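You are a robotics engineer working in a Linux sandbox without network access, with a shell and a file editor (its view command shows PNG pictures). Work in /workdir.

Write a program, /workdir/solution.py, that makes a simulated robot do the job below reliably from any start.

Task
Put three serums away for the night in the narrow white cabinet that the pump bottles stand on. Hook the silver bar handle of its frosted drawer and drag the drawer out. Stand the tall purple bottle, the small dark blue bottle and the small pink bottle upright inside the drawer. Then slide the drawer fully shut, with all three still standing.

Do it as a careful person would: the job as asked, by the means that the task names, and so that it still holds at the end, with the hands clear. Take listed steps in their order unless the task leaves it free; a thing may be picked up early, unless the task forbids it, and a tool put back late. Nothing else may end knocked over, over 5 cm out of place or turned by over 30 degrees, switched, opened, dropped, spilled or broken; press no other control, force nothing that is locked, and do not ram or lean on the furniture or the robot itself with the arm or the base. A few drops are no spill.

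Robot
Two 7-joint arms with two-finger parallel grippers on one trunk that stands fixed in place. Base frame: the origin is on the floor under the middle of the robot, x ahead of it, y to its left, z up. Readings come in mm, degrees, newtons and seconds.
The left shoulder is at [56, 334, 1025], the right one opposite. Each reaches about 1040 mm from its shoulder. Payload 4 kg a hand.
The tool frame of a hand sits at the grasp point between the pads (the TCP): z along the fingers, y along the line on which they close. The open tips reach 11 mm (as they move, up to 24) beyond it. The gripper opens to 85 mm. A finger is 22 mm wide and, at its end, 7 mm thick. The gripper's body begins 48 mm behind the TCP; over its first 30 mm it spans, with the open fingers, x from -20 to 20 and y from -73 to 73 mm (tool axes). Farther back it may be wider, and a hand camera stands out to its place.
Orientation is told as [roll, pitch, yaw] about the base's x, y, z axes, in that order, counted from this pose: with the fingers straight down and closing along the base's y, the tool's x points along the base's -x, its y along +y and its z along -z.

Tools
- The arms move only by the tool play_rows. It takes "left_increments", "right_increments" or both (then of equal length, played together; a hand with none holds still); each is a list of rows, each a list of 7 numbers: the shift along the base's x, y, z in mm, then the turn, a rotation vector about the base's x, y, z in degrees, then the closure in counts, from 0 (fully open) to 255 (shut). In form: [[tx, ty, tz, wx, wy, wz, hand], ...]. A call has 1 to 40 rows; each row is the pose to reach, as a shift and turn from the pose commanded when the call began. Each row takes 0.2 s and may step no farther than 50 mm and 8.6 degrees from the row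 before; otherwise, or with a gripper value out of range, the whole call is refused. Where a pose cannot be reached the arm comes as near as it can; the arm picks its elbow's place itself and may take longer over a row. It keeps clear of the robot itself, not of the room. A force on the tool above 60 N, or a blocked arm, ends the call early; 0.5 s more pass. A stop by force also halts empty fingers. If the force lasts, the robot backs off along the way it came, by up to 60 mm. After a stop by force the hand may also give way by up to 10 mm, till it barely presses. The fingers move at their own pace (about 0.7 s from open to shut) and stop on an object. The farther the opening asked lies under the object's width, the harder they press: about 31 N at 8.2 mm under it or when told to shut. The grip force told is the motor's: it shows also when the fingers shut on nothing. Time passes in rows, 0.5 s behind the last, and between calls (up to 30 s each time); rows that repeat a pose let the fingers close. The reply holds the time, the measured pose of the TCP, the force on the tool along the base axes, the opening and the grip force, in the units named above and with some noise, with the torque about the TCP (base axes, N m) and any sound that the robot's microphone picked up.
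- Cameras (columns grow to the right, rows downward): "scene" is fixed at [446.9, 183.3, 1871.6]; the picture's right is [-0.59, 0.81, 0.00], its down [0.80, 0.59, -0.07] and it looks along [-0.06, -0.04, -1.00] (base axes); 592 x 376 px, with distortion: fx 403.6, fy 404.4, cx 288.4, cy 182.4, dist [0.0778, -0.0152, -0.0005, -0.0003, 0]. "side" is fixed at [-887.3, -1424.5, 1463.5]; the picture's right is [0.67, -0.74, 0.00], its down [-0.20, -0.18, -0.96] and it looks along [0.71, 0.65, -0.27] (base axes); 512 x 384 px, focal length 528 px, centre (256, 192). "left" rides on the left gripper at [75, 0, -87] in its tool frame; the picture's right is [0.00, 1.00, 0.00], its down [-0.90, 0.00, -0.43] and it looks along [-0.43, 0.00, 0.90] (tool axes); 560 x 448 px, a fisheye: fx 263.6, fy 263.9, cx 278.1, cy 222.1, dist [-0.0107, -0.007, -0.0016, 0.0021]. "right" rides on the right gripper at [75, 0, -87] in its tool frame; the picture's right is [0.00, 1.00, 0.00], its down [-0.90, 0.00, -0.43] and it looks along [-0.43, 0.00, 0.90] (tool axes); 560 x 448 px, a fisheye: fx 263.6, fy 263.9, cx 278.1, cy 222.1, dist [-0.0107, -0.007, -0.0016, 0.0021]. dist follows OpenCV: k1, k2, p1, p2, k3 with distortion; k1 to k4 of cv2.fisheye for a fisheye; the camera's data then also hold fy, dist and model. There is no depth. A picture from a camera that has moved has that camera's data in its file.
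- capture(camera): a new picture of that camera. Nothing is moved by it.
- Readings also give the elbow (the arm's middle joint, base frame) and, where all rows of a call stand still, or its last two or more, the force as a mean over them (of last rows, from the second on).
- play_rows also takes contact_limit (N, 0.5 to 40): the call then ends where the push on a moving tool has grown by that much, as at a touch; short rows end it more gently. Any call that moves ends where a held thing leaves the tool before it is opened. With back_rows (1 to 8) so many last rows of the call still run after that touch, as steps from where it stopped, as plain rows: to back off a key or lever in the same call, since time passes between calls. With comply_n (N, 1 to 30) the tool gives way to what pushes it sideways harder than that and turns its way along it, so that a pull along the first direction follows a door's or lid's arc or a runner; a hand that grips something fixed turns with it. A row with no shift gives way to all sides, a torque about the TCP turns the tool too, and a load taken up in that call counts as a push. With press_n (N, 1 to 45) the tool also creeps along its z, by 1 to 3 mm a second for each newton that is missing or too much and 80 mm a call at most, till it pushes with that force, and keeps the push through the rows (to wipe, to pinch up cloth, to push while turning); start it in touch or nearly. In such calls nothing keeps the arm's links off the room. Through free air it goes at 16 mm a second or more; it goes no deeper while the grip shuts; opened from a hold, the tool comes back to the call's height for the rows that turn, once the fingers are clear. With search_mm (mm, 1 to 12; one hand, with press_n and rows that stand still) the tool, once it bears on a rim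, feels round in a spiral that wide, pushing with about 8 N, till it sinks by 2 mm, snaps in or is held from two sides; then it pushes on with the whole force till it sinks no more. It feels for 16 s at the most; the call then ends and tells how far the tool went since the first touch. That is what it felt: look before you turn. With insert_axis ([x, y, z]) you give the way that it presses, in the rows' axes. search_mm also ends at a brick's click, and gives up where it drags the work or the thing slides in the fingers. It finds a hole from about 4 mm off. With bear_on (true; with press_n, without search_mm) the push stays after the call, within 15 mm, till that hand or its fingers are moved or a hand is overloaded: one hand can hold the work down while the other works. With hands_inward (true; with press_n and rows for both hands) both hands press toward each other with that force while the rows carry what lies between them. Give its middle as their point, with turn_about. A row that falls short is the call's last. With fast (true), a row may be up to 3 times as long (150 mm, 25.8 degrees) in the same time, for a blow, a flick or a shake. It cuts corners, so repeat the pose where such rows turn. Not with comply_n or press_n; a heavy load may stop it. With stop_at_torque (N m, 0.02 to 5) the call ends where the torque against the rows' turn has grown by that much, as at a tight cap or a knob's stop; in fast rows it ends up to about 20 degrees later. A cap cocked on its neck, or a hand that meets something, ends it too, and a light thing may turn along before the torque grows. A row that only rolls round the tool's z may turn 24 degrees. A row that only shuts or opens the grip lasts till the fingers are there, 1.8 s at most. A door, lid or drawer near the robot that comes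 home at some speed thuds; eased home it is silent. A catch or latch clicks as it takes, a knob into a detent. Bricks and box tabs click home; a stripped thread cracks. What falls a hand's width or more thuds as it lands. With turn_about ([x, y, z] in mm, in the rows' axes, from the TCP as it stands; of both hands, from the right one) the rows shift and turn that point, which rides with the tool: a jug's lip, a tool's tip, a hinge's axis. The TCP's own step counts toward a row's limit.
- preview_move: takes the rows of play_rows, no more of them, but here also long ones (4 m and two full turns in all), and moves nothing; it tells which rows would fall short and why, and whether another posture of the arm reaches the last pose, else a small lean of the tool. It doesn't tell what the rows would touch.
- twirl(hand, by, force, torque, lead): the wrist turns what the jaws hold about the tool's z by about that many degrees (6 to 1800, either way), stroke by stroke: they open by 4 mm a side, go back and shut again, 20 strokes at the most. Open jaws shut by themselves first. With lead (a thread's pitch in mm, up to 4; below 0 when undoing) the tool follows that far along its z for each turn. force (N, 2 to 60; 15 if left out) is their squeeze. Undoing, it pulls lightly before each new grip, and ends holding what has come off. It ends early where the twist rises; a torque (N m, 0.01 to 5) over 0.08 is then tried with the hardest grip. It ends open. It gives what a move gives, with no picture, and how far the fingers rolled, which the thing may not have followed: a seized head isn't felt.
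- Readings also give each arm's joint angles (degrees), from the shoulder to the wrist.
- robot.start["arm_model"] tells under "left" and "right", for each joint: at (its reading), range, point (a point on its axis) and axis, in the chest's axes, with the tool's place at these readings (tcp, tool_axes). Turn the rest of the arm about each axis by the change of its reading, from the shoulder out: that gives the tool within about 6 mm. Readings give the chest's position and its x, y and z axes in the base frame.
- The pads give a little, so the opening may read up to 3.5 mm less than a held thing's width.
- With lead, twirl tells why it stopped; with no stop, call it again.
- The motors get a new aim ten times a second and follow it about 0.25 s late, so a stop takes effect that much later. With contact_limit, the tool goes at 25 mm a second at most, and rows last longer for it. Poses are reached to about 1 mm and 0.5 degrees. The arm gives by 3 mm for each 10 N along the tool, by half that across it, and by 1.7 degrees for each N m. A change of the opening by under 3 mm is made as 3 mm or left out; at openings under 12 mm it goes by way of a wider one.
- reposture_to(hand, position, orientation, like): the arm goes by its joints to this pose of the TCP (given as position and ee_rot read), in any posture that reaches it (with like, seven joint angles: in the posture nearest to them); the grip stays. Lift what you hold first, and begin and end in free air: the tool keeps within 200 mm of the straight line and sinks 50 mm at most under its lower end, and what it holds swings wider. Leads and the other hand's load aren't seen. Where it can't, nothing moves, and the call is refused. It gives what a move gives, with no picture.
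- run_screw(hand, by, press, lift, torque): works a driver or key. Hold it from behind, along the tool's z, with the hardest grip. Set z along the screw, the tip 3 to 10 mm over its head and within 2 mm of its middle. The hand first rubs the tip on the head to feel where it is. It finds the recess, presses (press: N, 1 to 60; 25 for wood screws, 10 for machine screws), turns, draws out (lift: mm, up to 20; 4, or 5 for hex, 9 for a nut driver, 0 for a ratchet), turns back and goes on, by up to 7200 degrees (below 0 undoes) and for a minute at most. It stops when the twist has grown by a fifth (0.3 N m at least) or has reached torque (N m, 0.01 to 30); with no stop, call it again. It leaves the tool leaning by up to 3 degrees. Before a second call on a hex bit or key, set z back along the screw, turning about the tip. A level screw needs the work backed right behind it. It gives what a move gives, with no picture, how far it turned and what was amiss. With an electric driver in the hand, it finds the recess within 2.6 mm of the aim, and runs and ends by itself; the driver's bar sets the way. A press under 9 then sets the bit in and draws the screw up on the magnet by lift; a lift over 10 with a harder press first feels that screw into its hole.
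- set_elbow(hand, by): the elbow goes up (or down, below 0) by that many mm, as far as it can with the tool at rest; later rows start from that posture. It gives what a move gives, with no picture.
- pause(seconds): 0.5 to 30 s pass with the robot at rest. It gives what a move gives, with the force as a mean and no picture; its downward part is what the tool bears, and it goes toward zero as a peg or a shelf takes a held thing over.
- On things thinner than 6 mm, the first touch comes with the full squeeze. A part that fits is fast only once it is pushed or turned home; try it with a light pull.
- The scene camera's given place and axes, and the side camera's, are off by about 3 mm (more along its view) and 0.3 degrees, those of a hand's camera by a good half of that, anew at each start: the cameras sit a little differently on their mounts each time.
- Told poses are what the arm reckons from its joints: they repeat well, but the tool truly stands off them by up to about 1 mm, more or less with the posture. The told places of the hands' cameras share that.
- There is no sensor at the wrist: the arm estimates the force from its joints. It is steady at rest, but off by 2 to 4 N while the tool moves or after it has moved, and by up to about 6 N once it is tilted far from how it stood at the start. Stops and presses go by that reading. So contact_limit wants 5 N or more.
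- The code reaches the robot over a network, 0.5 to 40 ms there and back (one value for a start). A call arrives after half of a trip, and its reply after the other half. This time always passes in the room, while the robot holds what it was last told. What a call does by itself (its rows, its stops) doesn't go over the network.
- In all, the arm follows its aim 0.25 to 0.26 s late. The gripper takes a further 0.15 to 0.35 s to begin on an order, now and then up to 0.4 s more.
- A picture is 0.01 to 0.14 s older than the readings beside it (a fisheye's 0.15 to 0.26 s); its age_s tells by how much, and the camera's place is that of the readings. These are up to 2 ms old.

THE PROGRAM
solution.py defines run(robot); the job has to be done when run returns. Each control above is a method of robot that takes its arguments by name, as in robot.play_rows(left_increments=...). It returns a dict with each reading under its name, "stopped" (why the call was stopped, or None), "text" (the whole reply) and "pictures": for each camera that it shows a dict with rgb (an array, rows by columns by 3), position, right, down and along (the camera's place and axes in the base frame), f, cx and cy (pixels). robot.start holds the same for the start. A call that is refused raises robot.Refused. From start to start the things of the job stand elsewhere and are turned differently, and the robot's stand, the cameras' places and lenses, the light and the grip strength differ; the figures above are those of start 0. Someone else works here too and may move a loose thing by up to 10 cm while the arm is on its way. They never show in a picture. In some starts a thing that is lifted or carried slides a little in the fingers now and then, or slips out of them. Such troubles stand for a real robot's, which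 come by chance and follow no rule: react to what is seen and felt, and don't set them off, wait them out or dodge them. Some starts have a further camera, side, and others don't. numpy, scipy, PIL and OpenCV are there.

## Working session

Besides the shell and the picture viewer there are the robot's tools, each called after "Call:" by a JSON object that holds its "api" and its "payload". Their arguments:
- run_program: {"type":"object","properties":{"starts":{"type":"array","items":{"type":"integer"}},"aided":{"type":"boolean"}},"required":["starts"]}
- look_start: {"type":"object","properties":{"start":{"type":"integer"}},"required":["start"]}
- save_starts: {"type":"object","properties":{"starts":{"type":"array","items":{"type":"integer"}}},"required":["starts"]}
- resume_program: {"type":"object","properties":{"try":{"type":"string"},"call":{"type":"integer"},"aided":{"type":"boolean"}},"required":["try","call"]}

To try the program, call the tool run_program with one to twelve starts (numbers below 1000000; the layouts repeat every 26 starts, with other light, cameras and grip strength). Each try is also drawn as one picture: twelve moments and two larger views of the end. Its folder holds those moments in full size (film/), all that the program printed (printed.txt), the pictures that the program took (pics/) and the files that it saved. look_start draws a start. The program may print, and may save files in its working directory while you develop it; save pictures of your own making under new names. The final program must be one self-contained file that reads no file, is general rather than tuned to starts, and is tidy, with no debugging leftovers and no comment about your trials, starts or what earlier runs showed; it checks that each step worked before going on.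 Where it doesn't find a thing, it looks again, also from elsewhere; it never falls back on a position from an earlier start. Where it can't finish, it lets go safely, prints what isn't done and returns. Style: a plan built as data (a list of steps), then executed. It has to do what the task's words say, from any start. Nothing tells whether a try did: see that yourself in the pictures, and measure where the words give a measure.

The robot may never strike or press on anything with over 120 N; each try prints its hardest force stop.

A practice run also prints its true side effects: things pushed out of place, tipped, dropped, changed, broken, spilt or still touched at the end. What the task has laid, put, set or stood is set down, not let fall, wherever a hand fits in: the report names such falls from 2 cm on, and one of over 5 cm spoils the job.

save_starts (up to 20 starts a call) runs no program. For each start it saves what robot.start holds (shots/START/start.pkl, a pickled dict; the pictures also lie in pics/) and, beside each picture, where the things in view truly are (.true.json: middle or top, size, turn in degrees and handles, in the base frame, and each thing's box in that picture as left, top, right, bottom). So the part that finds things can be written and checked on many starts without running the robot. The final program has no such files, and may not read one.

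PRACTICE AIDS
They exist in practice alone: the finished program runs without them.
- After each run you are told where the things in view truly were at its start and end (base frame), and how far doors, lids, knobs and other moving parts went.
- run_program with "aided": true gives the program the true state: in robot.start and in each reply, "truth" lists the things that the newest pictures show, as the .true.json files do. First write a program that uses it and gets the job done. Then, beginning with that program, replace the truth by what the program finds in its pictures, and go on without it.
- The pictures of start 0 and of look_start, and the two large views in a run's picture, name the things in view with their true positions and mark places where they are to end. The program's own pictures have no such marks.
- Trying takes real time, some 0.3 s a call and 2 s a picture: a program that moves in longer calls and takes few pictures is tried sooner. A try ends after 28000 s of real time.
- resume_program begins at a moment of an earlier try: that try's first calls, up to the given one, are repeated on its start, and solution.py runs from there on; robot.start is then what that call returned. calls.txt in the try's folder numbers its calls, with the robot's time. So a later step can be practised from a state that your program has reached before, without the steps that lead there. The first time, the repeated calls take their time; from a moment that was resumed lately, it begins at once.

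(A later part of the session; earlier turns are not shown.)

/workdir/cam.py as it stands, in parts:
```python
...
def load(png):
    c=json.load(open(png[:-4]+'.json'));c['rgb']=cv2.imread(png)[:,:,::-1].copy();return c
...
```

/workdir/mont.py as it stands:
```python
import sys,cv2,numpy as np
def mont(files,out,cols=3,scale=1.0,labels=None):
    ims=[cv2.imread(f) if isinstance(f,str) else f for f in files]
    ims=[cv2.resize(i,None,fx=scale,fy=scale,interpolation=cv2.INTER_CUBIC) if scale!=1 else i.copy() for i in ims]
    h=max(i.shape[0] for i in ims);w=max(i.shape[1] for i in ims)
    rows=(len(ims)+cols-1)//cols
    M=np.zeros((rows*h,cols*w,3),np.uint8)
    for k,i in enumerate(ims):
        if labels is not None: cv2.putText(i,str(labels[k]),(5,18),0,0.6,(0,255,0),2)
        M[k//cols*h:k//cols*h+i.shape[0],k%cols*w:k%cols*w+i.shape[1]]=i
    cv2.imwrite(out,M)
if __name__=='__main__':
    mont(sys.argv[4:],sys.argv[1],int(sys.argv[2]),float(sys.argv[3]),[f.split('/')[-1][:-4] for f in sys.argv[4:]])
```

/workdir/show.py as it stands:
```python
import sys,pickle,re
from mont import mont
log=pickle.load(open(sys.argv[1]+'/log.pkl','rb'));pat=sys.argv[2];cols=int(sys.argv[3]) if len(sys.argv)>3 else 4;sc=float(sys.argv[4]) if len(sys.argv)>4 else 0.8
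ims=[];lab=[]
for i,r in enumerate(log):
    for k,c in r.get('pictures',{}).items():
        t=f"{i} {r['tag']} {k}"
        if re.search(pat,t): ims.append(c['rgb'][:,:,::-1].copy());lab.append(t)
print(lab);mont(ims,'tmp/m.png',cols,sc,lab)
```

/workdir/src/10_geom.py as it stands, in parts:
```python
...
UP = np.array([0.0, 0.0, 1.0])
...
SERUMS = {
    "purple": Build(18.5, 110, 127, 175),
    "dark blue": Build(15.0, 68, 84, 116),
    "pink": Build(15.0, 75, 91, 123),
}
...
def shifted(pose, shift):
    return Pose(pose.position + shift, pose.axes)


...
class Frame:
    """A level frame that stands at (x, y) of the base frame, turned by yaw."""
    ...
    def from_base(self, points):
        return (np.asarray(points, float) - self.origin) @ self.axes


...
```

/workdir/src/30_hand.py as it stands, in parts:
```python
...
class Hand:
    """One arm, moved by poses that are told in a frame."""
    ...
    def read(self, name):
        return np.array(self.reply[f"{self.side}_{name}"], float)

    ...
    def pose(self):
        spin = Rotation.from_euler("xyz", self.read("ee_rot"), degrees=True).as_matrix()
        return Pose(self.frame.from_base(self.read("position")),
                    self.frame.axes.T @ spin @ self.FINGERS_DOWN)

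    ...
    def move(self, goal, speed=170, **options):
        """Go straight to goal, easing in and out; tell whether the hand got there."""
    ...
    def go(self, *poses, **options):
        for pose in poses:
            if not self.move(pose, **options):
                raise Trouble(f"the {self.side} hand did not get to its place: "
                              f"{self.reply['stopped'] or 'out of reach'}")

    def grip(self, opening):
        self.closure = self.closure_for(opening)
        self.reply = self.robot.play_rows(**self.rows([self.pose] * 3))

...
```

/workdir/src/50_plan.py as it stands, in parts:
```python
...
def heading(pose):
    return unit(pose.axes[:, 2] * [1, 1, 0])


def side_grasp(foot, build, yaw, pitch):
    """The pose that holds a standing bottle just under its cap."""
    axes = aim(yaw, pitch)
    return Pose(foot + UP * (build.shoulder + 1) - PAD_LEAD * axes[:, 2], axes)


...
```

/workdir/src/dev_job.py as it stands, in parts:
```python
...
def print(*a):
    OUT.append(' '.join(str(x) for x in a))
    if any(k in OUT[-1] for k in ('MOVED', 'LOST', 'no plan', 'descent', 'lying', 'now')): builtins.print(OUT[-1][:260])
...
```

Call:
{"api": "run_program", "payload": {"starts": [12,13,16,17,18,19,20,21,22,23,24,25], "aided": true}}

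```text
start 12: the program ran to its end; ended at 133 s after 94 calls; force stops 0; side effects: serum tipped; serum tipped; serum tipped; serum tipped; serum tipped; serum tipped; picture: runs/013_start12/film.png
truly, at the start (base frame, mm): serum cabinet drawer middle [900.0, 243.0, 647.0], slid to 0.0 (shut 0.0, open 330.0); serum bottle middle [737.0, 239.0, 982.0], turned 84.0 degrees; serum bottle middle [787.0, 122.0, 955.0], turned -135.0 degrees; serum bottle middle [873.0, 148.0, 958.0], turned 133.0 degrees; serum bottle cap middle [737.0, 239.0, 1051.0], turned 84.0 degrees; serum bottle cap middle [787.0, 122.0, 1000.0], turned -135.0 degrees; serum bottle cap middle [822.0, 296.0, 1016.0], turned -53.0 degrees; serum bottle middle [826.0, 217.0, 959.0], turned -55.0 degrees
truly, at the end (base frame, mm): serum cabinet drawer middle [674.0, 17.0, 647.0], slid to 319.5 (shut 0.0, open 330.0); serum bottle middle [782.0, 236.0, 919.0], turned 88.0 degrees; serum cabinet drawer inside top [705.0, 47.0, 603.0], turned -45.0 degrees; serum bottle middle [667.0, -96.0, 658.0], turned -168.0 degrees; serum bottle middle [871.0, 143.0, 958.0], turned 136.0 degrees; serum bottle cap middle [667.0, -96.0, 703.0], turned -168.0 degrees; serum bottle cap middle [822.0, 296.0, 1016.0], turned -53.0 degrees; hydra serum box middle [696.0, 82.0, 693.0], turned -47.0 degrees; calm serum box middle [740.0, 40.0, 693.0], turned -43.0 degrees; firming serum box middle [654.0, 123.0, 693.0], turned -42.0 degrees; serum bottle middle [822.0, 296.0, 963.0], turned -53.0 degrees; daily toner box middle [781.0, -4.0, 693.0], turned -46.0 degrees; cleanser bottle cap middle [910.0, 370.0, 1053.0], turned -41.0 degrees; serum bottle cap middle [851.0, 234.0,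 919.0], turned 88.0 degrees; hydra serum box middle [756.0, 141.0, 693.0], turned -47.0 degrees; calm serum box middle [799.0, 99.0, 693.0], turned -48.0 degrees
truly, parts that move: serum cabinet drawer slides from 0 (shut) to 330 (open) mm: 0 at the start, 0 to 319.5 on the way, 319.5 at the end; backrest release lever turns from 0 (shut) to 25 (open) degrees: -0 at the start, -0 to -0 on the way, -0 at the end
d in row 5 (left hand): the held thing left the tool; the commanded pose is now the measured one [  77.4  115.7 1058.5] {'name': 'serum bottle', 'centre': [782.0, 236.0, 919.0], 'size': [37.0, 37.0, 164.0], 'yaw': 88.0, 'tilt': 90, 'foot_top_z':
  MOVED lost purple [109.6  78.5 896. ] -> [109.6  78.5 896. ] 90
  MOVED lost purple [109.6  78.5 896. ] -> [109.6  78.5 896. ] 90
  now {'name': 'serum bottle', 'centre': [782.0, 236.0, 919.0], 'size': [37.0, 37.0, 164.0], 'yaw': 88.0, 'tilt': 90, 'foot_top_z': [896.0, 941.0]}
lying purple {'name': 'serum bottle', 'centre': [782.0, 236.0, 919.0], 'size': [37.0, 37.0, 164.0], 'yaw': 88.0, 'tilt': 90, 'foot_top_z': [896.0, 941.0]}
  MOVED look dark blue purple [109.6  78.5 896. ] -> [109.6  78.5 896. ] 90
  MOVED hover dark blue purple [109.6  78.5 896. ] -> [109.6  78.5 896. ] 90
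  MOVED around dark blue purple [109.6  78.5 896. ] -> [109.6  78.5 896. ] 90
  MOVED gripped dark blue purple [109.6  78.5 896. ] -> [109.6  78.5 896. ] 90
  MOVED carry0 dark blue purple [109.6  78.5 896. ] -> [109.6  78.5 896. ] 90
now slid dark blue 0   w 29.6 | w29.6 d[  6. -38.] t1
  MOVED again dark blue purple [109.6  78.5 896. ] -> [109.6  78.5 896. ] 90
lying purple {'name': 'serum bottle', 'centre': [782.0, 236.0, 919.0], 'size': [37.0, 37.0, 164.0], 'yaw': 88.0, 'tilt': 90, 'foot_top_z': [896.0, 941.0]}
  MOVED look dark blue purple [109.6  78.5 896. ] -> [109.6  78.5 896. ] 90
  MOVED hover dark blue purple [109.6  78.5 896. ] -> [109.6  78.5 896. ] 90
  MOVED around dark blue purple [109.6  78.5 896. ] -> [109.6  78.5 896. ] 90
  MOVED gripped dark blue purple [109.6  78.5 896. ] -> [109.6  78.5 896. ] 90
  MOVED carry0 dark blue purple [109.6  78.5 896. ] -> [109.6  78.5 896. ] 90
  MOVED carry1 dark blue purple [109.6  78.5 896. ] -> [109.6  78.5 896. ] 90
  MOVED carry2 dark blue purple [109.6  78.5 896. ] -> [109.6  78.5 896. ] 90
  MOVED carry3 dark blue purple [109.6  78.5 896. ] -> [109.6  78.5 896. ] 90
  MOVED check dark blue purple [109.6  78.5 896. ] -> [109.6  78.5 896. ] 90
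  MOVED check dark blue dark blue [-207.2  -75.7  682. ] -> [-206.5  -75.   603. ] 0
  MOVED V3 1 purple [109.6  78.5 896. ] -> [109.6  78.5 896. ] 90
  MOVED V2 1 purple [109.6  78.5 896. ] -> [109.6  78.5 896. ] 90
  MOVED V1 1 purple [109.6  78.5 896. ] -> [109.6  78.5 896. ] 90
lying purple {'name': 'serum bottle', 'centre': [782.0, 236.0, 919.0], 'size': [37.0, 37.0, 164.0], 'yaw': 88.0, 'tilt': 90, 'foot_top_z': [896.0, 941.0]}
no plan

start 13: the program crashed; ended at 92 s after 58 calls; force stops 0; side effects: serum cabinet drawer is still touched; picture: runs/013_start13/film.png
truly, at the start (base frame, mm): serum cabinet drawer middle [900.0, 101.0, 647.0], slid to 0.0 (shut 0.0, open 330.0); serum bottle middle [892.0, -90.0, 982.0], turned -17.0 degrees; serum bottle middle [860.0, 54.0, 955.0], turned -135.0 degrees; serum bottle middle [738.0, 33.0, 958.0], turned -170.0 degrees
truly, at the end (base frame, mm): serum cabinet drawer middle [674.0, -125.0, 647.0], slid to 319.6 (shut 0.0, open 330.0); serum bottle middle [667.0, -252.0, 685.0], turned -51.0 degrees; serum cabinet drawer inside top [705.0, -94.0, 603.0], turned -45.0 degrees; serum bottle middle [860.0, 54.0, 955.0], turned -135.0 degrees; serum bottle middle [738.0, 33.0, 958.0], turned -170.0 degrees; serum bottle cap middle [860.0, 54.0, 1000.0], turned -135.0 degrees; serum bottle middle [899.0, 148.0, 959.0], turned -55.0 degrees; serum bottle cap middle [895.0, 228.0, 1016.0], turned -53.0 degrees; serum bottle cap middle [667.0, -252.0, 754.0], turned -51.0 degrees; serum bottle middle [957.0, 177.0, 965.0], turned -57.0 degrees; serum bottle middle [895.0, 228.0, 963.0], turned -53.0 degrees; serum bottle middle [987.0, 130.0, 966.0], turned -41.0 degrees; serum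 bottle middle [1008.0, 207.0, 986.0], turned -53.0 degrees; serum bottle middle [1047.0, 66.0, 986.0], turned -42.0 degrees; toner bottle middle [1056.0, 152.0, 986.0], turned -50.0 degrees; cleanser bottle cap middle [983.0, 301.0, 1053.0], turned -41.0 degrees
truly, parts that move: serum cabinet drawer slides from 0 (shut) to 330 (open) mm: 0 at the start, 0 to 319.6 on the way, 319.6 at the end; backrest release lever turns from 0 (shut) to 25 (open) degrees: -0 at the start, -0 to -0 on the way, -0 at the end
now unreachable V3
now unreachable V4
  MOVED check purple purple [-217.1  -84.1  682. ] -> [-216.4  -84.9  603. ] 0
now unreachable V3
Traceback (most recent call last):
  File "solution.py", line 406, in run
    job(robot, log)
    ~~~^^^^^^^^^^^^
  File "solution.py", line 475, in job
    L.go(m.hover); cap('left', 'hover ' + n)
    ~~~~^^^^^^^^^
  File "solution.py", line 271, in go
    raise Trouble(f"the {self.side} hand did not get to its place: "
<run_path>.Trouble: the left hand did not get to its place: out of reach

start 16: the program ran to its end; ended at 153 s after 116 calls; force stops 0; side effects: serum cabinet drawer is still touched; picture: runs/013_start16/film.png
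truly, at the start (base frame, mm): serum cabinet drawer middle [935.0, 207.0, 647.0], slid to 0.0 (shut 0.0, open 330.0); serum bottle middle [883.0, 70.0, 982.0], turned 151.0 degrees; serum bottle middle [877.0, 141.0, 955.0], turned -135.0 degrees; serum bottle middle [952.0, 26.0, 958.0], turned 163.0 degrees
truly, at the end (base frame, mm): serum cabinet drawer middle [709.0, -19.0, 647.0], slid to 319.9 (shut 0.0, open 330.0); serum bottle middle [701.0, -148.0, 685.0], turned 74.0 degrees; serum cabinet drawer inside top [740.0, 11.0, 603.0], turned -45.0 degrees; serum bottle middle [729.0, -79.0, 658.0], turned -150.0 degrees; serum bottle middle [952.0, 26.0, 958.0], turned 163.0 degrees; serum bottle cap middle [701.0, -148.0, 754.0], turned 74.0 degrees; serum bottle cap middle [729.0, -79.0, 703.0], turned -150.0 degrees; hydra serum box middle [732.0, 47.0, 693.0], turned -48.0 degrees; calm serum box middle [775.0, 4.0, 693.0], turned -43.0 degrees; firming serum box middle [689.0, 88.0, 693.0], turned -42.0 degrees; daily toner box middle [816.0, -40.0, 693.0], turned -46.0 degrees; serum bottle cap middle [912.0, 315.0, 1016.0], turned -53.0 degrees; serum bottle middle [916.0, 235.0, 959.0], turned -55.0 degrees; serum bottle middle [912.0, 315.0, 963.0], turned -53.0 degrees; hydra serum box middle [791.0, 105.0, 693.0], turned -47.0 degrees; calm serum box middle [834.0, 64.0, 693.0], turned -48.0 degrees
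truly, parts that move: serum cabinet drawer slides from 0 (shut) to 330 (open) mm: 0 at the start, 0 to 319.9 on the way, 319.9 at the end; backrest release lever turns from 0 (shut) to 25 (open) degrees: -0 at the start, -0 to -0 on the way, -0 at the end
now unreachable V4
  MOVED check purple purple [-217.8  -87.7  682. ] -> [-218.5  -85.6  603. ] 0
now slid dark blue 0   w 29.7 | w29.7 d[  4. -35.] t0
  MOVED check dark blue dark blue [-148.5  -56.6  682. ] -> [-149.9  -56.6  603. ] 0
no plan

start 17: the program ran to its end; ended at 195 s after 126 calls; force stops 0; side effects: none; picture: runs/013_start17/film.png
truly, at the start (base frame, mm): serum cabinet drawer middle [865.0, 207.0, 647.0], slid to 0.0 (shut 0.0, open 330.0); serum bottle middle [809.0, 130.0, 982.0], turned -23.0 degrees; serum bottle middle [741.0, 150.0, 955.0], turned -135.0 degrees; serum bottle middle [795.0, 32.0, 958.0], turned -54.0 degrees; serum bottle cap middle [741.0, 150.0, 1000.0], turned -135.0 degrees; serum bottle cap middle [809.0, 130.0, 1051.0], turned -23.0 degrees; serum bottle cap middle [777.0, 323.0, 1016.0], turned -53.0 degrees; serum bottle middle [780.0, 244.0, 959.0], turned -55.0 degrees; serum bottle middle [777.0, 323.0, 963.0], turned -53.0 degrees
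truly, at the end (base frame, mm): serum cabinet drawer middle [865.0, 207.0, 647.0], slid to -0.0 (shut 0.0, open 330.0); serum bottle middle [858.0, 79.0, 685.0], turned -69.0 degrees; serum bottle middle [886.0, 147.0, 658.0], turned -149.0 degrees; serum bottle middle [814.0, 124.0, 661.0], turned -101.0 degrees; serum bottle cap middle [858.0, 79.0, 754.0], turned -69.0 degrees; serum bottle cap middle [886.0, 147.0, 703.0], turned -149.0 degrees; serum bottle middle [780.0, 244.0, 959.0], turned -55.0 degrees; hydra serum box middle [887.0, 273.0, 693.0], turned -48.0 degrees; calm serum box middle [930.0, 230.0, 693.0], turned -43.0 degrees; daily toner box middle [972.0, 186.0, 693.0], turned -46.0 degrees; firming serum box middle [844.0, 314.0, 693.0], turned -42.0 degrees; serum bottle middle [868.0, 226.0, 966.0], turned -41.0 degrees; serum bottle middle [839.0, 273.0, 965.0], turned -57.0 degrees; serum bottle middle [929.0, 161.0, 986.0], turned -42.0 degrees; serum bottle middle [777.0, 323.0, 963.0], turned -53.0 degrees; serum bottle cap middle [777.0, 323.0, 1016.0], turned -53.0 degrees
truly, parts that move: serum cabinet drawer slides from 0 (shut) to 330 (open) mm: 0 at the start, 0 to 320.2 on the way, -0 at the end; backrest release lever turns from 0 (shut) to 25 (open) degrees: -0 at the start, -0 to -0 on the way, -0 at the end
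now unreachable V4
  MOVED check purple purple [-217.1  -84.1  682. ] -> [-217.8  -84.9  603. ] 0
  MOVED check dark blue dark blue [-149.9  -55.2  683. ] -> [-149.2  -57.3  603. ] 0
  MOVED check pink pink [-215.   -22.6  681. ] -> [-217.1  -23.3  603. ] 0

start 18: the program ran to its end; ended at 197 s after 126 calls; force stops 0; side effects: none; picture: runs/013_start18/film.png
truly, at the start (base frame, mm): serum cabinet drawer middle [900.0, 172.0, 647.0], slid to 0.0 (shut 0.0, open 330.0); serum bottle middle [861.0, 37.0, 982.0], turned 161.0 degrees; serum bottle middle [776.0, 115.0, 955.0], turned -135.0 degrees; serum bottle middle [860.0, 113.0, 958.0], turned 45.0 degrees; serum bottle cap middle [776.0, 115.0, 1000.0], turned -135.0 degrees; serum bottle cap middle [812.0, 288.0, 1016.0], turned -53.0 degrees; serum bottle middle [815.0, 209.0, 959.0], turned -55.0 degrees; serum bottle middle [812.0, 288.0, 963.0], turned -53.0 degrees
truly, at the end (base frame, mm): serum cabinet drawer middle [900.0, 172.0, 647.0], slid to -0.0 (shut 0.0, open 330.0); serum bottle middle [892.0, 43.0, 685.0], turned 76.0 degrees; serum bottle middle [919.0, 110.0, 658.0], turned -147.0 degrees; serum bottle middle [849.0, 90.0, 661.0], turned -29.0 degrees; serum bottle cap middle [892.0, 43.0, 754.0], turned 76.0 degrees; serum bottle middle [815.0, 209.0, 959.0], turned -55.0 degrees; hydra serum box middle [922.0, 237.0, 693.0], turned -48.0 degrees; calm serum box middle [965.0, 195.0, 693.0], turned -43.0 degrees; firming serum box middle [880.0, 279.0, 693.0], turned -42.0 degrees; daily toner box middle [1007.0, 151.0, 693.0], turned -46.0 degrees; serum bottle middle [903.0, 190.0, 966.0], turned -41.0 degrees; serum bottle middle [874.0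, 238.0, 965.0], turned -57.0 degrees; serum bottle middle [964.0, 126.0, 986.0], turned -42.0 degrees; serum bottle middle [812.0, 288.0, 963.0], turned -53.0 degrees; serum bottle cap middle [812.0, 288.0, 1016.0], turned -53.0 degrees
truly, parts that move: serum cabinet drawer slides from 0 (shut) to 330 (open) mm: 0 at the start, 0 to 321 on the way, -0 at the end; backrest release lever turns from 0 (shut) to 25 (open) degrees: -0 at the start, -0 to -0 on the way, -0 at the end
now unreachable V4
  MOVED check purple purple [-220.6  -86.3  680. ] -> [-219.2  -84.9  603. ] 0
  MOVED check dark blue dark blue [-152.7  -56.6  682. ] -> [-152.7  -56.6  603. ] 0
  MOVED check pink pink [-216.4  -22.6  680. ] -> [-217.1  -21.9  603. ] 0

start 19: the program ran to its end; ended at 196 s after 126 calls; force stops 0; side effects: none; picture: runs/013_start19/film.png
truly, at the start (base frame, mm): serum cabinet drawer middle [935.0, 207.0, 647.0], slid to 0.0 (shut 0.0, open 330.0); serum bottle middle [778.0, 209.0, 982.0], turned -112.0 degrees; serum bottle middle [820.0, 84.0, 955.0], turned -135.0 degrees; serum bottle middle [938.0, 55.0, 958.0], turned -25.0 degrees
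truly, at the end (base frame, mm): serum cabinet drawer middle [935.0, 207.0, 647.0], slid to -0.0 (shut 0.0, open 330.0); serum bottle middle [929.0, 78.0, 685.0], turned -162.0 degrees; serum bottle middle [955.0, 150.0, 658.0], turned -142.0 degrees; serum bottle middle [885.0, 126.0, 661.0], turned -72.0 degrees; serum bottle cap middle [929.0, 78.0, 754.0], turned -162.0 degrees; serum bottle middle [859.0, 179.0, 959.0], turned -55.0 degrees; serum bottle middle [947.0, 161.0, 966.0], turned -41.0 degrees; serum bottle middle [855.0, 258.0, 963.0], turned -53.0 degrees; serum bottle middle [917.0, 207.0, 965.0], turned -57.0 degrees; hydra serum box middle [958.0, 273.0, 693.0], turned -47.0 degrees; calm serum box middle [1001.0, 230.0, 693.0], turned -43.0 degrees; firming serum box middle [915.0, 314.0, 693.0], turned -42.0 degrees; daily toner box middle [1042.0, 187.0, 693.0], turned -46.0 degrees; serum bottle middle [1008.0, 97.0, 986.0], turned -42.0 degrees; serum bottle cap middle [855.0, 258.0, 1016.0], turned -53.0 degrees; serum bottle middle [969.0, 238.0, 986.0], turned -53.0 degrees
truly, parts that move: serum cabinet drawer slides from 0 (shut) to 330 (open) mm: 0 at the start, 0 to 320.7 on the way, -0 at the end; backrest release lever turns from 0 (shut) to 25 (open) degrees: -0 at the start, -0 to -0 on the way, -0 at the end
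now unreachable V4
  MOVED check purple purple [-217.1  -84.1  683. ] -> [-218.5  -87.   603. ] 0
  MOVED check dark blue dark blue [-149.9  -55.2  682. ] -> [-149.2  -54.4  603. ] 0
  MOVED check pink pink [-215.   -21.2  684. ] -> [-215.   -22.6  603. ] 0

start 20: the program ran to its end; ended at 203 s after 133 calls; force stops 0; side effects: none; picture: runs/013_start20/film.png
truly, at the start (base frame, mm): serum cabinet drawer middle [829.0, 172.0, 647.0], slid to 0.0 (shut 0.0, open 330.0); serum bottle middle [725.0, 167.0, 982.0], turned 127.0 degrees; serum bottle middle [787.0, 122.0, 955.0], turned -135.0 degrees; serum bottle middle [829.0, 7.0, 958.0], turned 174.0 degrees; serum bottle cap middle [725.0, 167.0, 1051.0], turned 127.0 degrees; serum bottle cap middle [787.0, 122.0, 1000.0], turned -135.0 degrees; serum bottle cap middle [822.0, 296.0, 1016.0], turned -53.0 degrees; serum bottle middle [826.0, 217.0, 959.0], turned -55.0 degrees; serum bottle middle [822.0, 296.0, 963.0], turned -53.0 degrees
truly, at the end (base frame, mm): serum cabinet drawer middle [829.0, 172.0, 647.0], slid to -0.0 (shut 0.0, open 330.0); serum bottle middle [823.0, 44.0, 685.0], turned 69.0 degrees; serum bottle middle [849.0, 114.0, 658.0], turned -148.0 degrees; serum bottle middle [779.0, 91.0, 661.0], turned 128.0 degrees; hydra serum box middle [852.0, 238.0, 693.0], turned -47.0 degrees; calm serum box middle [895.0, 195.0, 693.0], turned -43.0 degrees; firming serum box middle [809.0, 279.0, 693.0], turned -42.0 degrees; daily toner box middle [936.0, 151.0, 693.0], turned -46.0 degrees; serum bottle middle [826.0, 217.0, 959.0], turned -55.0 degrees
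truly, parts that move: serum cabinet drawer slides from 0 (shut) to 330 (open) mm: 0 at the start, 0 to 321.5 on the way, -0 at the end; backrest release lever turns from 0 (shut) to 25 (open) degrees: -0 at the start, -0 to -0 on the way, -0 at the end
now unreachable V4
  MOVED check purple purple [-219.2  -84.9  683. ] -> [-218.5  -87.   603. ] 0
  MOVED check dark blue dark blue [-151.3  -55.2  682. ] -> [-150.6  -55.9  603. ] 0
  MOVED check pink pink [-216.4  -22.6  682. ] -> [-217.1  -21.9  603. ] 0

start 21: the program ran to its end; ended at 193 s after 126 calls; force stops 0; side effects: none; picture: runs/013_start21/film.png
truly, at the start (base frame, mm): serum cabinet drawer middle [900.0, 172.0, 647.0], slid to 0.0 (shut 0.0, open 330.0); serum bottle middle [771.0, 117.0, 982.0], turned 115.0 degrees; serum bottle middle [784.0, 49.0, 955.0], turned -135.0 degrees; serum bottle middle [743.0, 180.0, 958.0], turned 15.0 degrees; serum bottle cap middle [771.0, 117.0, 1051.0], turned 115.0 degrees; serum bottle cap middle [784.0, 49.0, 1000.0], turned -135.0 degrees; serum bottle cap middle [819.0, 222.0, 1016.0], turned -53.0 degrees; serum bottle middle [819.0, 222.0, 963.0], turned -53.0 degrees; serum bottle middle [823.0, 143.0, 959.0], turned -55.0 degrees
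truly, at the end (base frame, mm): serum cabinet drawer middle [900.0, 172.0, 647.0], slid to 0.0 (shut 0.0, open 330.0); serum bottle middle [893.0, 45.0, 685.0], turned 36.0 degrees; serum bottle middle [922.0, 115.0, 658.0], turned -142.0 degrees; serum bottle middle [850.0, 91.0, 661.0], turned -41.0 degrees; serum bottle cap middle [893.0, 45.0, 754.0], turned 36.0 degrees; serum bottle middle [823.0, 143.0, 959.0], turned -55.0 degrees; serum bottle middle [911.0, 124.0, 966.0], turned -41.0 degrees; serum bottle middle [819.0, 222.0, 963.0], turned -53.0 degrees; serum bottle middle [882.0, 172.0, 965.0], turned -57.0 degrees; hydra serum box middle [922.0, 237.0, 693.0], turned -48.0 degrees; calm serum box middle [965.0, 195.0, 693.0], turned -43.0 degrees; serum bottle middle [972.0, 61.0, 986.0], turned -42.0 degrees; firming serum box middle [880.0, 279.0, 693.0], turned -42.0 degrees; daily toner box middle [1007.0, 151.0, 693.0], turned -46.0 degrees; serum bottle cap middle [819.0, 222.0, 1016.0], turned -53.0 degrees; serum bottle middle [933.0, 202.0, 986.0], turned -53.0 degrees
truly, parts that move: serum cabinet drawer slides from 0 (shut) to 330 (open) mm: 0 at the start, 0 to 319.9 on the way, 0 at the end; backrest release lever turns from 0 (shut) to 25 (open) degrees: -0 at the start, -0 to -0 on the way, -0 at the end
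now unreachable V4
  MOVED check purple purple [-216.4  -83.4  682. ] -> [-217.1  -85.6  603. ] 0
  MOVED check dark blue dark blue [-147.1  -55.2  683. ] -> [-147.1  -56.6  603. ] 0
  MOVED check pink pink [-214.3  -21.9  682. ] -> [-214.3  -21.9  603. ] 0

start 22: the program ran to its end; ended at 197 s after 126 calls; force stops 0; side effects: none; picture: runs/013_start22/film.png
truly, at the start (base frame, mm): serum cabinet drawer middle [900.0, 172.0, 647.0], slid to 0.0 (shut 0.0, open 330.0); serum bottle middle [826.0, 27.0, 982.0], turned 117.0 degrees; serum bottle middle [840.0, 105.0, 955.0], turned -135.0 degrees; serum bottle middle [807.0, 192.0, 958.0], turned -7.0 degrees
truly, at the end (base frame, mm): serum cabinet drawer middle [900.0, 172.0, 647.0], slid to -0.0 (shut 0.0, open 330.0); serum bottle middle [893.0, 43.0, 685.0], turned 66.0 degrees; serum bottle middle [918.0, 114.0, 658.0], turned -175.0 degrees; serum bottle middle [849.0, 90.0, 661.0], turned -57.0 degrees; serum bottle cap middle [893.0, 43.0, 754.0], turned 66.0 degrees; serum bottle middle [879.0, 199.0, 959.0], turned -55.0 degrees; hydra serum box middle [922.0, 238.0, 693.0], turned -47.0 degrees; calm serum box middle [965.0, 195.0, 693.0], turned -43.0 degrees; daily toner box middle [1007.0, 151.0, 693.0], turned -46.0 degrees; firming serum box middle [880.0, 279.0, 693.0], turned -42.0 degrees; serum bottle middle [967.0, 181.0, 966.0], turned -41.0 degrees; serum bottle middle [875.0, 278.0, 963.0], turned -53.0 degrees; serum bottle middle [938.0, 228.0, 965.0], turned -57.0 degrees
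truly, parts that move: serum cabinet drawer slides from 0 (shut) to 330 (open) mm: 0 at the start, 0 to 320.3 on the way, -0 at the end; backrest release lever turns from 0 (shut) to 25 (open) degrees: -0 at the start, -0 to -0 on the way, -0 at the end
now unreachable V4
  MOVED check purple purple [-219.9  -85.6  683. ] -> [-218.5  -85.6  603. ] 0
  MOVED check dark blue dark blue [-149.9  -55.2  683. ] -> [-150.6  -54.4  603. ] 0
  MOVED check pink pink [-215.7  -21.9  682. ] -> [-216.4  -22.6  603. ] 0

start 23: the program ran to its end; ended at 186 s after 117 calls; force stops 0; side effects: none; picture: runs/013_start23/film.png
truly, at the start (base frame, mm): serum cabinet drawer middle [935.0, 136.0, 647.0], slid to 0.0 (shut 0.0, open 330.0); serum bottle middle [974.0, 37.0, 982.0], turned -50.0 degrees; serum bottle middle [891.0, 85.0, 955.0], turned -135.0 degrees; serum bottle middle [851.0, 110.0, 958.0], turned 53.0 degrees
truly, at the end (base frame, mm): serum cabinet drawer middle [935.0, 136.0, 647.0], slid to -0.0 (shut 0.0, open 330.0); serum bottle middle [929.0, 8.0, 685.0], turned -105.0 degrees; serum bottle middle [885.0, 54.0, 658.0], turned 176.0 degrees; serum bottle middle [957.0, 78.0, 661.0], turned 52.0 degrees; serum bottle cap middle [885.0, 54.0, 703.0], turned 176.0 degrees; serum bottle cap middle [929.0, 8.0, 754.0], turned -105.0 degrees; hydra serum box middle [958.0, 202.0, 693.0], turned -48.0 degrees; calm serum box middle [1001.0, 159.0, 693.0], turned -43.0 degrees; daily toner box middle [1042.0, 116.0, 693.0], turned -46.0 degrees; firming serum box middle [915.0, 243.0, 693.0], turned -42.0 degrees; serum bottle middle [930.0, 179.0, 959.0], turned -55.0 degrees
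truly, parts that move: serum cabinet drawer slides from 0 (shut) to 330 (open) mm: 0 at the start, 0 to 321 on the way, -0 at the end; backrest release lever turns from 0 (shut) to 25 (open) degrees: -0 at the start, -0 to -0 on the way, -0 at the end
now unreachable V3
now unreachable V4
  MOVED check purple purple [-217.1  -85.6  683. ] -> [-217.8  -86.3  603. ] 0
now unreachable V3
  MOVED check pink pink [-150.6  -54.4  683. ] -> [-148.5  -56.6  603. ] 0
now unreachable V3
  MOVED check dark blue dark blue [-215.7  -21.9  683. ] -> [-216.4  -22.6  603. ] 0

start 24: the program ran to its end; ended at 186 s after 117 calls; force stops 0; side effects: none; picture: runs/013_start24/film.png
truly, at the start (base frame, mm): serum cabinet drawer middle [935.0, 137.0, 647.0], slid to 0.0 (shut 0.0, open 330.0); serum bottle middle [781.0, 181.0, 982.0], turned -162.0 degrees; serum bottle middle [818.0, 73.0, 955.0], turned -135.0 degrees; serum bottle middle [985.0, 26.0, 958.0], turned 33.0 degrees; serum bottle cap middle [781.0, 181.0, 1051.0], turned -162.0 degrees; serum bottle cap middle [818.0, 73.0, 1000.0], turned -135.0 degrees; serum bottle cap middle [853.0, 247.0, 1016.0], turned -53.0 degrees
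truly, at the end (base frame, mm): serum cabinet drawer middle [935.0, 137.0, 647.0], slid to -0.0 (shut 0.0, open 330.0); serum bottle middle [928.0, 9.0, 685.0], turned 149.0 degrees; serum bottle middle [956.0, 78.0, 658.0], turned -144.0 degrees; serum bottle middle [885.0, 54.0, 661.0], turned -25.0 degrees; serum bottle cap middle [928.0, 9.0, 754.0], turned 149.0 degrees; serum bottle middle [856.0, 168.0, 959.0], turned -55.0 degrees; hydra serum box middle [958.0, 202.0, 693.0], turned -47.0 degrees; calm serum box middle [1001.0, 160.0, 693.0], turned -43.0 degrees; firming serum box middle [915.0, 243.0, 693.0], turned -42.0 degrees; daily toner box middle [1042.0, 116.0, 693.0], turned -46.0 degrees; serum bottle middle [944.0, 149.0, 966.0], turned -41.0 degrees; serum bottle middle [916.0, 196.0, 965.0], turned -57.0 degrees; serum bottle middle [1005.0, 85.0, 986.0], turned -42.0 degrees; serum bottle middle [853.0, 247.0, 963.0], turned -53.0 degrees; serum bottle cap middle [853.0, 247.0, 1016.0], turned -53.0 degrees
truly, parts that move: serum cabinet drawer slides from 0 (shut) to 330 (open) mm: 0 at the start, 0 to 320.4 on the way, -0 at the end; backrest release lever turns from 0 (shut) to 25 (open) degrees: -0 at the start, -0 to -0 on the way, -0 at the end
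now unreachable V3
now unreachable V4
  MOVED check purple purple [-218.5  -85.6  684. ] -> [-217.1  -85.6  603. ] 0
now unreachable V3
  MOVED check dark blue dark blue [-149.9  -55.2  683. ] -> [-148.5  -56.6  603. ] 0
now unreachable V3
  MOVED check pink pink [-215.7  -21.9  683. ] -> [-216.4  -22.6  603. ] 0

start 25: the program ran to its end; ended at 195 s after 128 calls; force stops 0; side effects: none; picture: runs/013_start25/film.png
truly, at the start (base frame, mm): serum cabinet drawer middle [865.0, 207.0, 647.0], slid to 0.0 (shut 0.0, open 330.0); serum bottle middle [812.0, 184.0, 982.0], turned -154.0 degrees; serum bottle middle [750.0, 141.0, 955.0], turned -135.0 degrees; serum bottle middle [861.0, 42.0, 958.0], turned -6.0 degrees; serum bottle cap middle [750.0, 141.0, 1000.0], turned -135.0 degrees; serum bottle cap middle [785.0, 315.0, 1016.0], turned -53.0 degrees; serum bottle cap middle [812.0, 184.0, 1051.0], turned -154.0 degrees; serum bottle middle [788.0, 236.0, 959.0], turned -55.0 degrees; serum bottle middle [785.0, 315.0, 963.0], turned -53.0 degrees
truly, at the end (base frame, mm): serum cabinet drawer middle [865.0, 207.0, 647.0], slid to 0.1 (shut 0.0, open 330.0); serum bottle middle [809.0, 134.0, 685.0], turned 103.0 degrees; serum bottle middle [858.0, 93.0, 658.0], turned 168.0 degrees; serum bottle middle [879.0, 154.0, 661.0], turned -15.0 degrees; serum bottle middle [788.0, 236.0, 959.0], turned -55.0 degrees; hydra serum box middle [887.0, 273.0, 693.0], turned -48.0 degrees; calm serum box middle [930.0, 230.0, 693.0], turned -43.0 degrees; daily toner box middle [972.0, 186.0, 693.0], turned -46.0 degrees; firming serum box middle [844.0, 314.0, 693.0], turned -42.0 degrees; serum bottle middle [875.0, 218.0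, 966.0], turned -41.0 degrees; serum bottle middle [847.0, 264.0, 965.0], turned -57.0 degrees; serum bottle middle [937.0, 153.0, 986.0], turned -42.0 degrees; serum bottle middle [785.0, 315.0, 963.0], turned -53.0 degrees; serum bottle cap middle [785.0, 315.0, 1016.0], turned -53.0 degrees
truly, parts that move: serum cabinet drawer slides from 0 (shut) to 330 (open) mm: 0 at the start, 0 to 320.5 on the way, 0.1 at the end; backrest release lever turns from 0 (shut) to 25 (open) degrees: -0 at the start, -0 to -0 on the way, -0 at the end
now unreachable V4
now slid dark blue 3   w 29.1 | w29.1 d[  6. -19.] t0 | w29.1 d[  5. -24.] t1 | w29.1 d[  5. -24.] t0 | w29.1 d[  5. -25.] t0
  MOVED check dark blue dark blue [-207.2  -75.7  676. ] -> [-207.9  -75.   603. ] 0
  MOVED check pink pink [-150.6  -46.   682. ] -> [-150.6  -47.4  603. ] 0
  MOVED check purple purple [-216.4  -12.7  682. ] -> [-213.5  -11.3  603. ] 0
```

```bash
cd /workdir; head -6 runs/013_start12/out.txt | cut -c1-330; python3 show.py runs/013_start12 '^([0-9]|1[0-9]) (V2|hover|gripped|carry|lost)' 4 0.8; python3 - <<'E'
import pickle,numpy as np
np.set_printoptions(precision=0,suppress=True,linewidth=200)
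for s in (13,16):
    log=pickle.load(open(f'runs/013_start{s}/log.pkl','rb'))
    for r in log[1:]:
        if 'left' in r['pictures'] and not any(k in r['tag'] for k in ('around','gripped','carry0')): print(s,r['tag'],r['pose'][0],r['q'])
E
grep -e gap runs/013_start13/out.txt runs/013_start16/out.txt; sed -n 28,45p runs/013_start12/calls.txt
```

```text
pulled True [-319.2    0.8    0.2] [-0.6 -0.7 -0.3] 11.7 [1.  1.8 0.2] [-22.2  79.  -44.5 123.7 -11.6 -40.8 -14.7]
now unreachable V4
purple [ 79.9 112.4 900. ] gap 18 yaw -53 pitch 35 lift [ 0.  0. 45.] place [103.4 -80.3 717.4]
  MOVED carry1 purple pink [111.7 -48.1 900. ] -> [106.8 -50.2 900. ] 0
  w 35.6 | w35.6 d[  5. -33.] t0 | w0.0 d[  49. -140.] t90
  LOST 1 stopped in row 5 (left hand): the held thing left the tool; the commanded pose is now the measured one [  77.4  115.7 1058.5] {'name': 'serum bottle', 'centre': [782.0, 236.0, 919.0], 'size': [37.0, 37.0, 164.0], 'yaw': 88.0, 'tilt': 90, 'foot_top_z': [896.0, 941.0]}
['8 V2 0 left', '11 hover purple left', '13 gripped purple left', '14 carry0 purple left', '15 carry1 purple left', '16 lost scene', '17 lost left', '19 hover dark blue left']
13 home [ 169.  423. 1200.] [ -91.   46. -111.  110.   57.   26.  -17.]
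13 V1 0 [  19.  230. 1140.] [-26.   9. -45. 114.  47.  -2. -38.]
13 V2 0 [ -70.  111. 1110.] [ 96.  56.  88.  95. -30.  20. -29.]
13 look purple [  32.  -49. 1130.] [ 33.  40.  15.  61. -26.  21.  19.]
13 hover purple [  56. -124. 1120.] [ 32.  55.  19.  34. -25.  33.  11.]
13 carry1 purple [  55. -125. 1058.] [ 32.  56.  16.  44. -28.  22.  17.]
13 carry2 purple [-216.  -80. 1059.] [ 24.  46. -24.  66. -30.  17.  53.]
13 carry3 purple [-216.  -80.  797.] [ 14.  77. -48.  73. -13. -11.  68.]
13 check purple [-185.  110.  860.] [  1.  66. -57. 119. -17. -54.  60.]
13 V2 1 [ -70.  110. 1110.] [ 19.  42. -58.  91. -73. -84.  69.]
13 V1 1 [  20.  230. 1140.] [-48.  26. -85. 113. -80. -22.  99.]
13 look dark blue [ 134.   79. 1071.] [ -26.   70.  -97.   70. -102.  -48.  174.]
16 home [  69.  373. 1200.] [ -91.   46. -111.  110.   56.   26.  -16.]
16 V1 0 [  20.  230. 1141.] [-61.  28. -79. 109.  58.   6. -31.]
16 V2 0 [ -70.  110. 1110.] [ 87.  44.  80. 104. -42.   5.  -4.]
16 V3 0 [-100.  -10. 1090.] [ 72.  81. 108.  52. -38.  63. -55.]
16 look purple [ -11.  -21. 1130.] [ 62.  66.  95.  53. -46.  54. -29.]
16 hover purple [  59.  -58. 1120.] [ 48.  68.  91.  34. -47.  57. -34.]
16 carry1 purple [  60.  -58. 1060.] [ 52.  72.  91.  44. -50.  49. -32.]
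16 carry2 purple [-216.  -80. 1058.] [ 16.  42. -18.  73. -55.  25.  80.]
16 carry3 purple [-216.  -81.  797.] [ -4.  85. -65.  79. -49. -12. 124.]
16 check purple [-185.  110.  860.] [-25.  89. -82. 123. -26. -54. 102.]
16 V3 1 [ -99.  -10. 1089.] [  30.   69.  -70.   49.  -47. -106.   84.]
16 V2 1 [ -70.  110. 1110.] [ -5.  55. -86. 101. -58. -95.  78.]
16 V1 1 [  20.  231. 1140.] [ -54.   62. -113.  109.  -81.  -53.  130.]
16 look dark blue [  67.   66. 1071.] [-24.  64. -92.  83. -71. -60. 122.]
16 hover dark blue [ 107.   -1. 1061.] [-15.  68. -89.  65. -73. -56. 133.]
16 again dark blue [ 108.   -2. 1061.] [-15.  68. -89.  64. -73. -56. 133.]
16 look dark blue [  65.   68. 1071.] [-24.  64. -92.  84. -72. -60. 122.]
16 hover dark blue [ 107.   -1. 1061.] [-15.  68. -89.  65. -73. -56. 133.]
16 carry1 dark blue [ 107.   -0. 1018.] [-16.  71. -87.  69. -68. -54. 128.]
16 carry2 dark blue [-152.  -50. 1018.] [ -2.  68. -87.  82. -65. -59. 116.]
16 carry3 dark blue [-150.  -51.  755.] [ -2.  93. -75.  87. -30. -54.  96.]
16 check dark blue [-185.  110.  860.] [-24.  86. -79. 123. -24. -52.  97.]
16 V3 2 [-100.  -10. 1090.] [  30.   69.  -69.   48.  -48. -105.   85.]
16 V2 2 [ -70.  110. 1111.] [ -5.  54. -86. 101. -58. -94.  77.]
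16 V1 2 [  20.  231. 1140.] [ -54.   62. -113.  109.  -81.  -53.  130.]
runs/013_start13/out.txt:purple [  57.3 -129.4  900. ] gap 19 yaw -72 pitch 30 lift [ 0.  0. 45.] place [103.4 -80.  717. ]
runs/013_start13/out.txt:dark blue [136.5  -4.9 900. ] gap 20 yaw -88 pitch 35 lift [ 0.  0. 95.] place [168.6 -40.3 675.4]
runs/013_start16/out.txt:purple [ 64.3 -60.1 900. ] gap 19 yaw -27 pitch 30 lift [ 0.  0. 45.] place [103.4 -80.  717. ]
runs/013_start16/out.txt:dark blue [110.3  -5.7 900. ] gap 18 yaw -58 pitch 35 lift [ 0.  0. 45.] place [168.6 -50.3 675.4]
runs/013_start16/out.txt:dark blue [109.6  -4.9 900. ] gap 18 yaw -58 pitch 35 lift [ 0.  0. 45.] place [168.6 -50.3 675.4]
28 53.0 s preview_move
29 56.4 s play_rows
30 56.4 s capture
31 58.1 s play_rows
32 58.2 s capture
33 63.3 s play_rows
34 63.3 s capture
35 64.8 s play_rows
36 64.9 s capture
37 66.2 s play_rows
38 66.2 s capture
39 68.3 s play_rows
40 68.4 s capture
41 70.9 s pause
42 70.9 s capture
43 72.8 s play_rows
44 74.6 s play_rows
45 74.6 s capture
```

View /workdir/tmp/m.png

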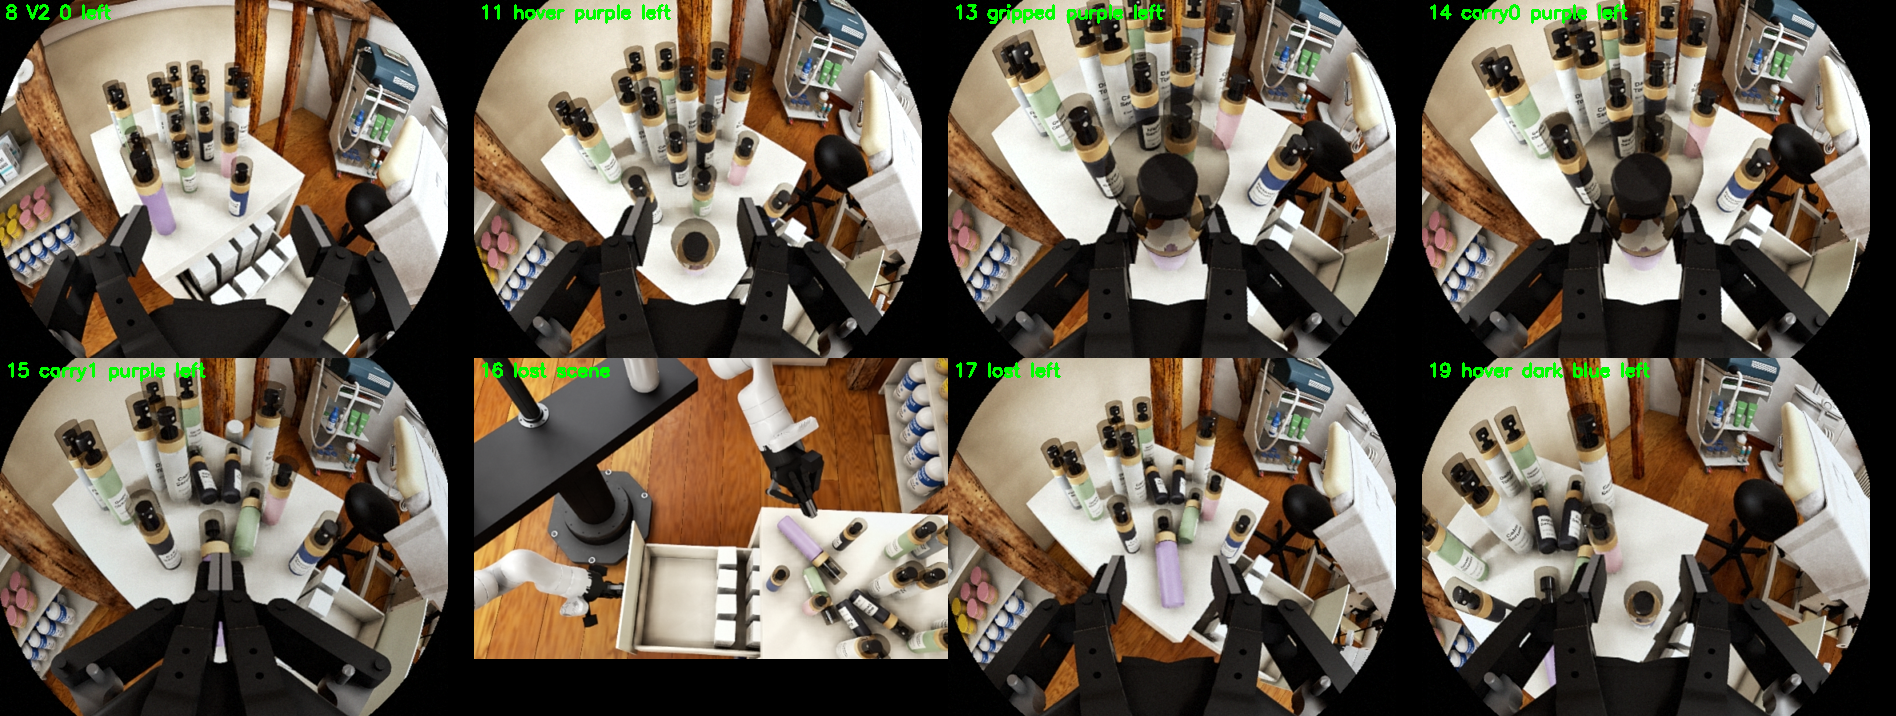

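```bash
cd /workdir; cat > src/ex_slip.py <<'E'

np.set_printoptions(precision=1, suppress=True, linewidth=200)
def run(robot):
    global PAD_LEAD
    LEAD, UNDER, PITCH, DZ = PARAMS
    PAD_LEAD = LEAD
    import pickle
    st = dict(robot.start)
    if 'arm_model' not in st: robot.start['arm_model'] = {'left': {'point': [None, [60, 335, 0]]}}
    L = Hand(robot, 'left'); L.frame = frame = Frame(760, 103, 45)
    g = shifted(side_grasp(np.array([79.9, 112.4, 900]), SERUMS['purple'], -53, PITCH), DZ * UP)
    L.go(shifted(g, 107 * UP)); robot.capture(camera='left'); L.move(g, speed=25, contact_limit=7); L.grip(37 - UNDER)
    def state():
        t = [t for t in L.reply['truth'] if t.get('size', [0] * 3)[2] == 164][0]; d = frame.from_base(t['centre']) - L.pose.position
        print('z %.0f w %.1f gf %.0f d %s tilt %s' % (L.pose.position[2] - g.position[2], L.opening, L.read('grasp_force'), np.round([d @ heading(L.pose), d[2]]), t['tilt']), L.reply['stopped'])
    state()
    for h in (20, 45, 80):
        L.move(shifted(g, h * UP), speed=110); state()
E
cat > mkex.sh <<'E'
cat src/10_geom.py src/20_space.py src/30_hand.py src/50_plan.py > solution.py; sed "s/PARAMS/$1/" src/ex_slip.py >> solution.py
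E
sh mkex.sh "6,4,35,0"
```

```text
(no output)
```

Call:
{"api": "resume_program", "payload": {"try": "013_start12", "call": 29, "aided": true}}

```text
start 12: the program crashed; ended at 66 s after 4 calls; force stops 0; side effects: serum is still touched; serum cabinet drawer is still touched; picture: runs/014_start12/film.png
truly, at the start (base frame, mm): serum cabinet drawer middle [900.0, 243.0, 647.0], slid to 0.0 (shut 0.0, open 330.0); serum bottle middle [737.0, 239.0, 982.0], turned 84.0 degrees; serum bottle middle [787.0, 122.0, 955.0], turned -135.0 degrees; serum bottle middle [873.0, 148.0, 958.0], turned 133.0 degrees; serum bottle cap middle [737.0, 239.0, 1051.0], turned 84.0 degrees; serum bottle cap middle [787.0, 122.0, 1000.0], turned -135.0 degrees; serum bottle cap middle [822.0, 296.0, 1016.0], turned -53.0 degrees; serum bottle middle [826.0, 217.0, 959.0], turned -55.0 degrees
truly, at the end (base frame, mm): serum cabinet drawer middle [674.0, 17.0, 647.0], slid to 319.4 (shut 0.0, open 330.0); serum bottle middle [737.0, 240.0, 982.0], turned 84.0 degrees; serum cabinet drawer inside top [705.0, 47.0, 603.0], turned -45.0 degrees; serum bottle middle [787.0, 122.0, 955.0], turned -135.0 degrees; serum bottle middle [873.0, 148.0, 958.0], turned 133.0 degrees; serum bottle cap middle [737.0, 240.0, 1051.0], turned 84.0 degrees; serum bottle cap middle [822.0, 296.0, 1016.0], turned -53.0 degrees; serum bottle middle [826.0, 217.0, 959.0], turned -55.0 degrees; serum bottle middle [822.0, 296.0, 963.0], turned -53.0 degrees; serum bottle cap middle [787.0, 122.0, 1000.0], turned -135.0 degrees; serum bottle middle [885.0, 246.0, 965.0], turned -57.0 degrees; serum bottle middle [914.0, 199.0, 966.0], turned -41.0 degrees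; serum bottle middle [935.0, 275.0, 986.0], turned -53.0 degrees; cleanser bottle middle [910.0, 370.0, 984.0], turned -41.0 degrees; cleanser bottle cap middle [910.0, 370.0, 1053.0], turned -41.0 degrees; toner bottle middle [972.0, 312.0, 986.0], turned -40.0 degrees
truly, parts that move: serum cabinet drawer slides from 0 (shut) to 330 (open) mm: 0 at the start, 0 to 319.4 on the way, 319.4 at the end; backrest release lever turns from 0 (shut) to 25 (open) degrees: -0 at the start, -0 to -0 on the way, -0 at the end
Traceback (most recent call last):
  File "solution.py", line 408, in run
    state()
    ~~~~~^^
  File "solution.py", line 406, in state
    t = [t for t in L.reply['truth'] if t.get('size', [0] * 3)[2] == 164][0]; d = frame.from_base(t['centre']) - L.pose.position
                                        ~~~~~~~~~~~~~~~~~~~~~~^^^
IndexError: list index out of range
```

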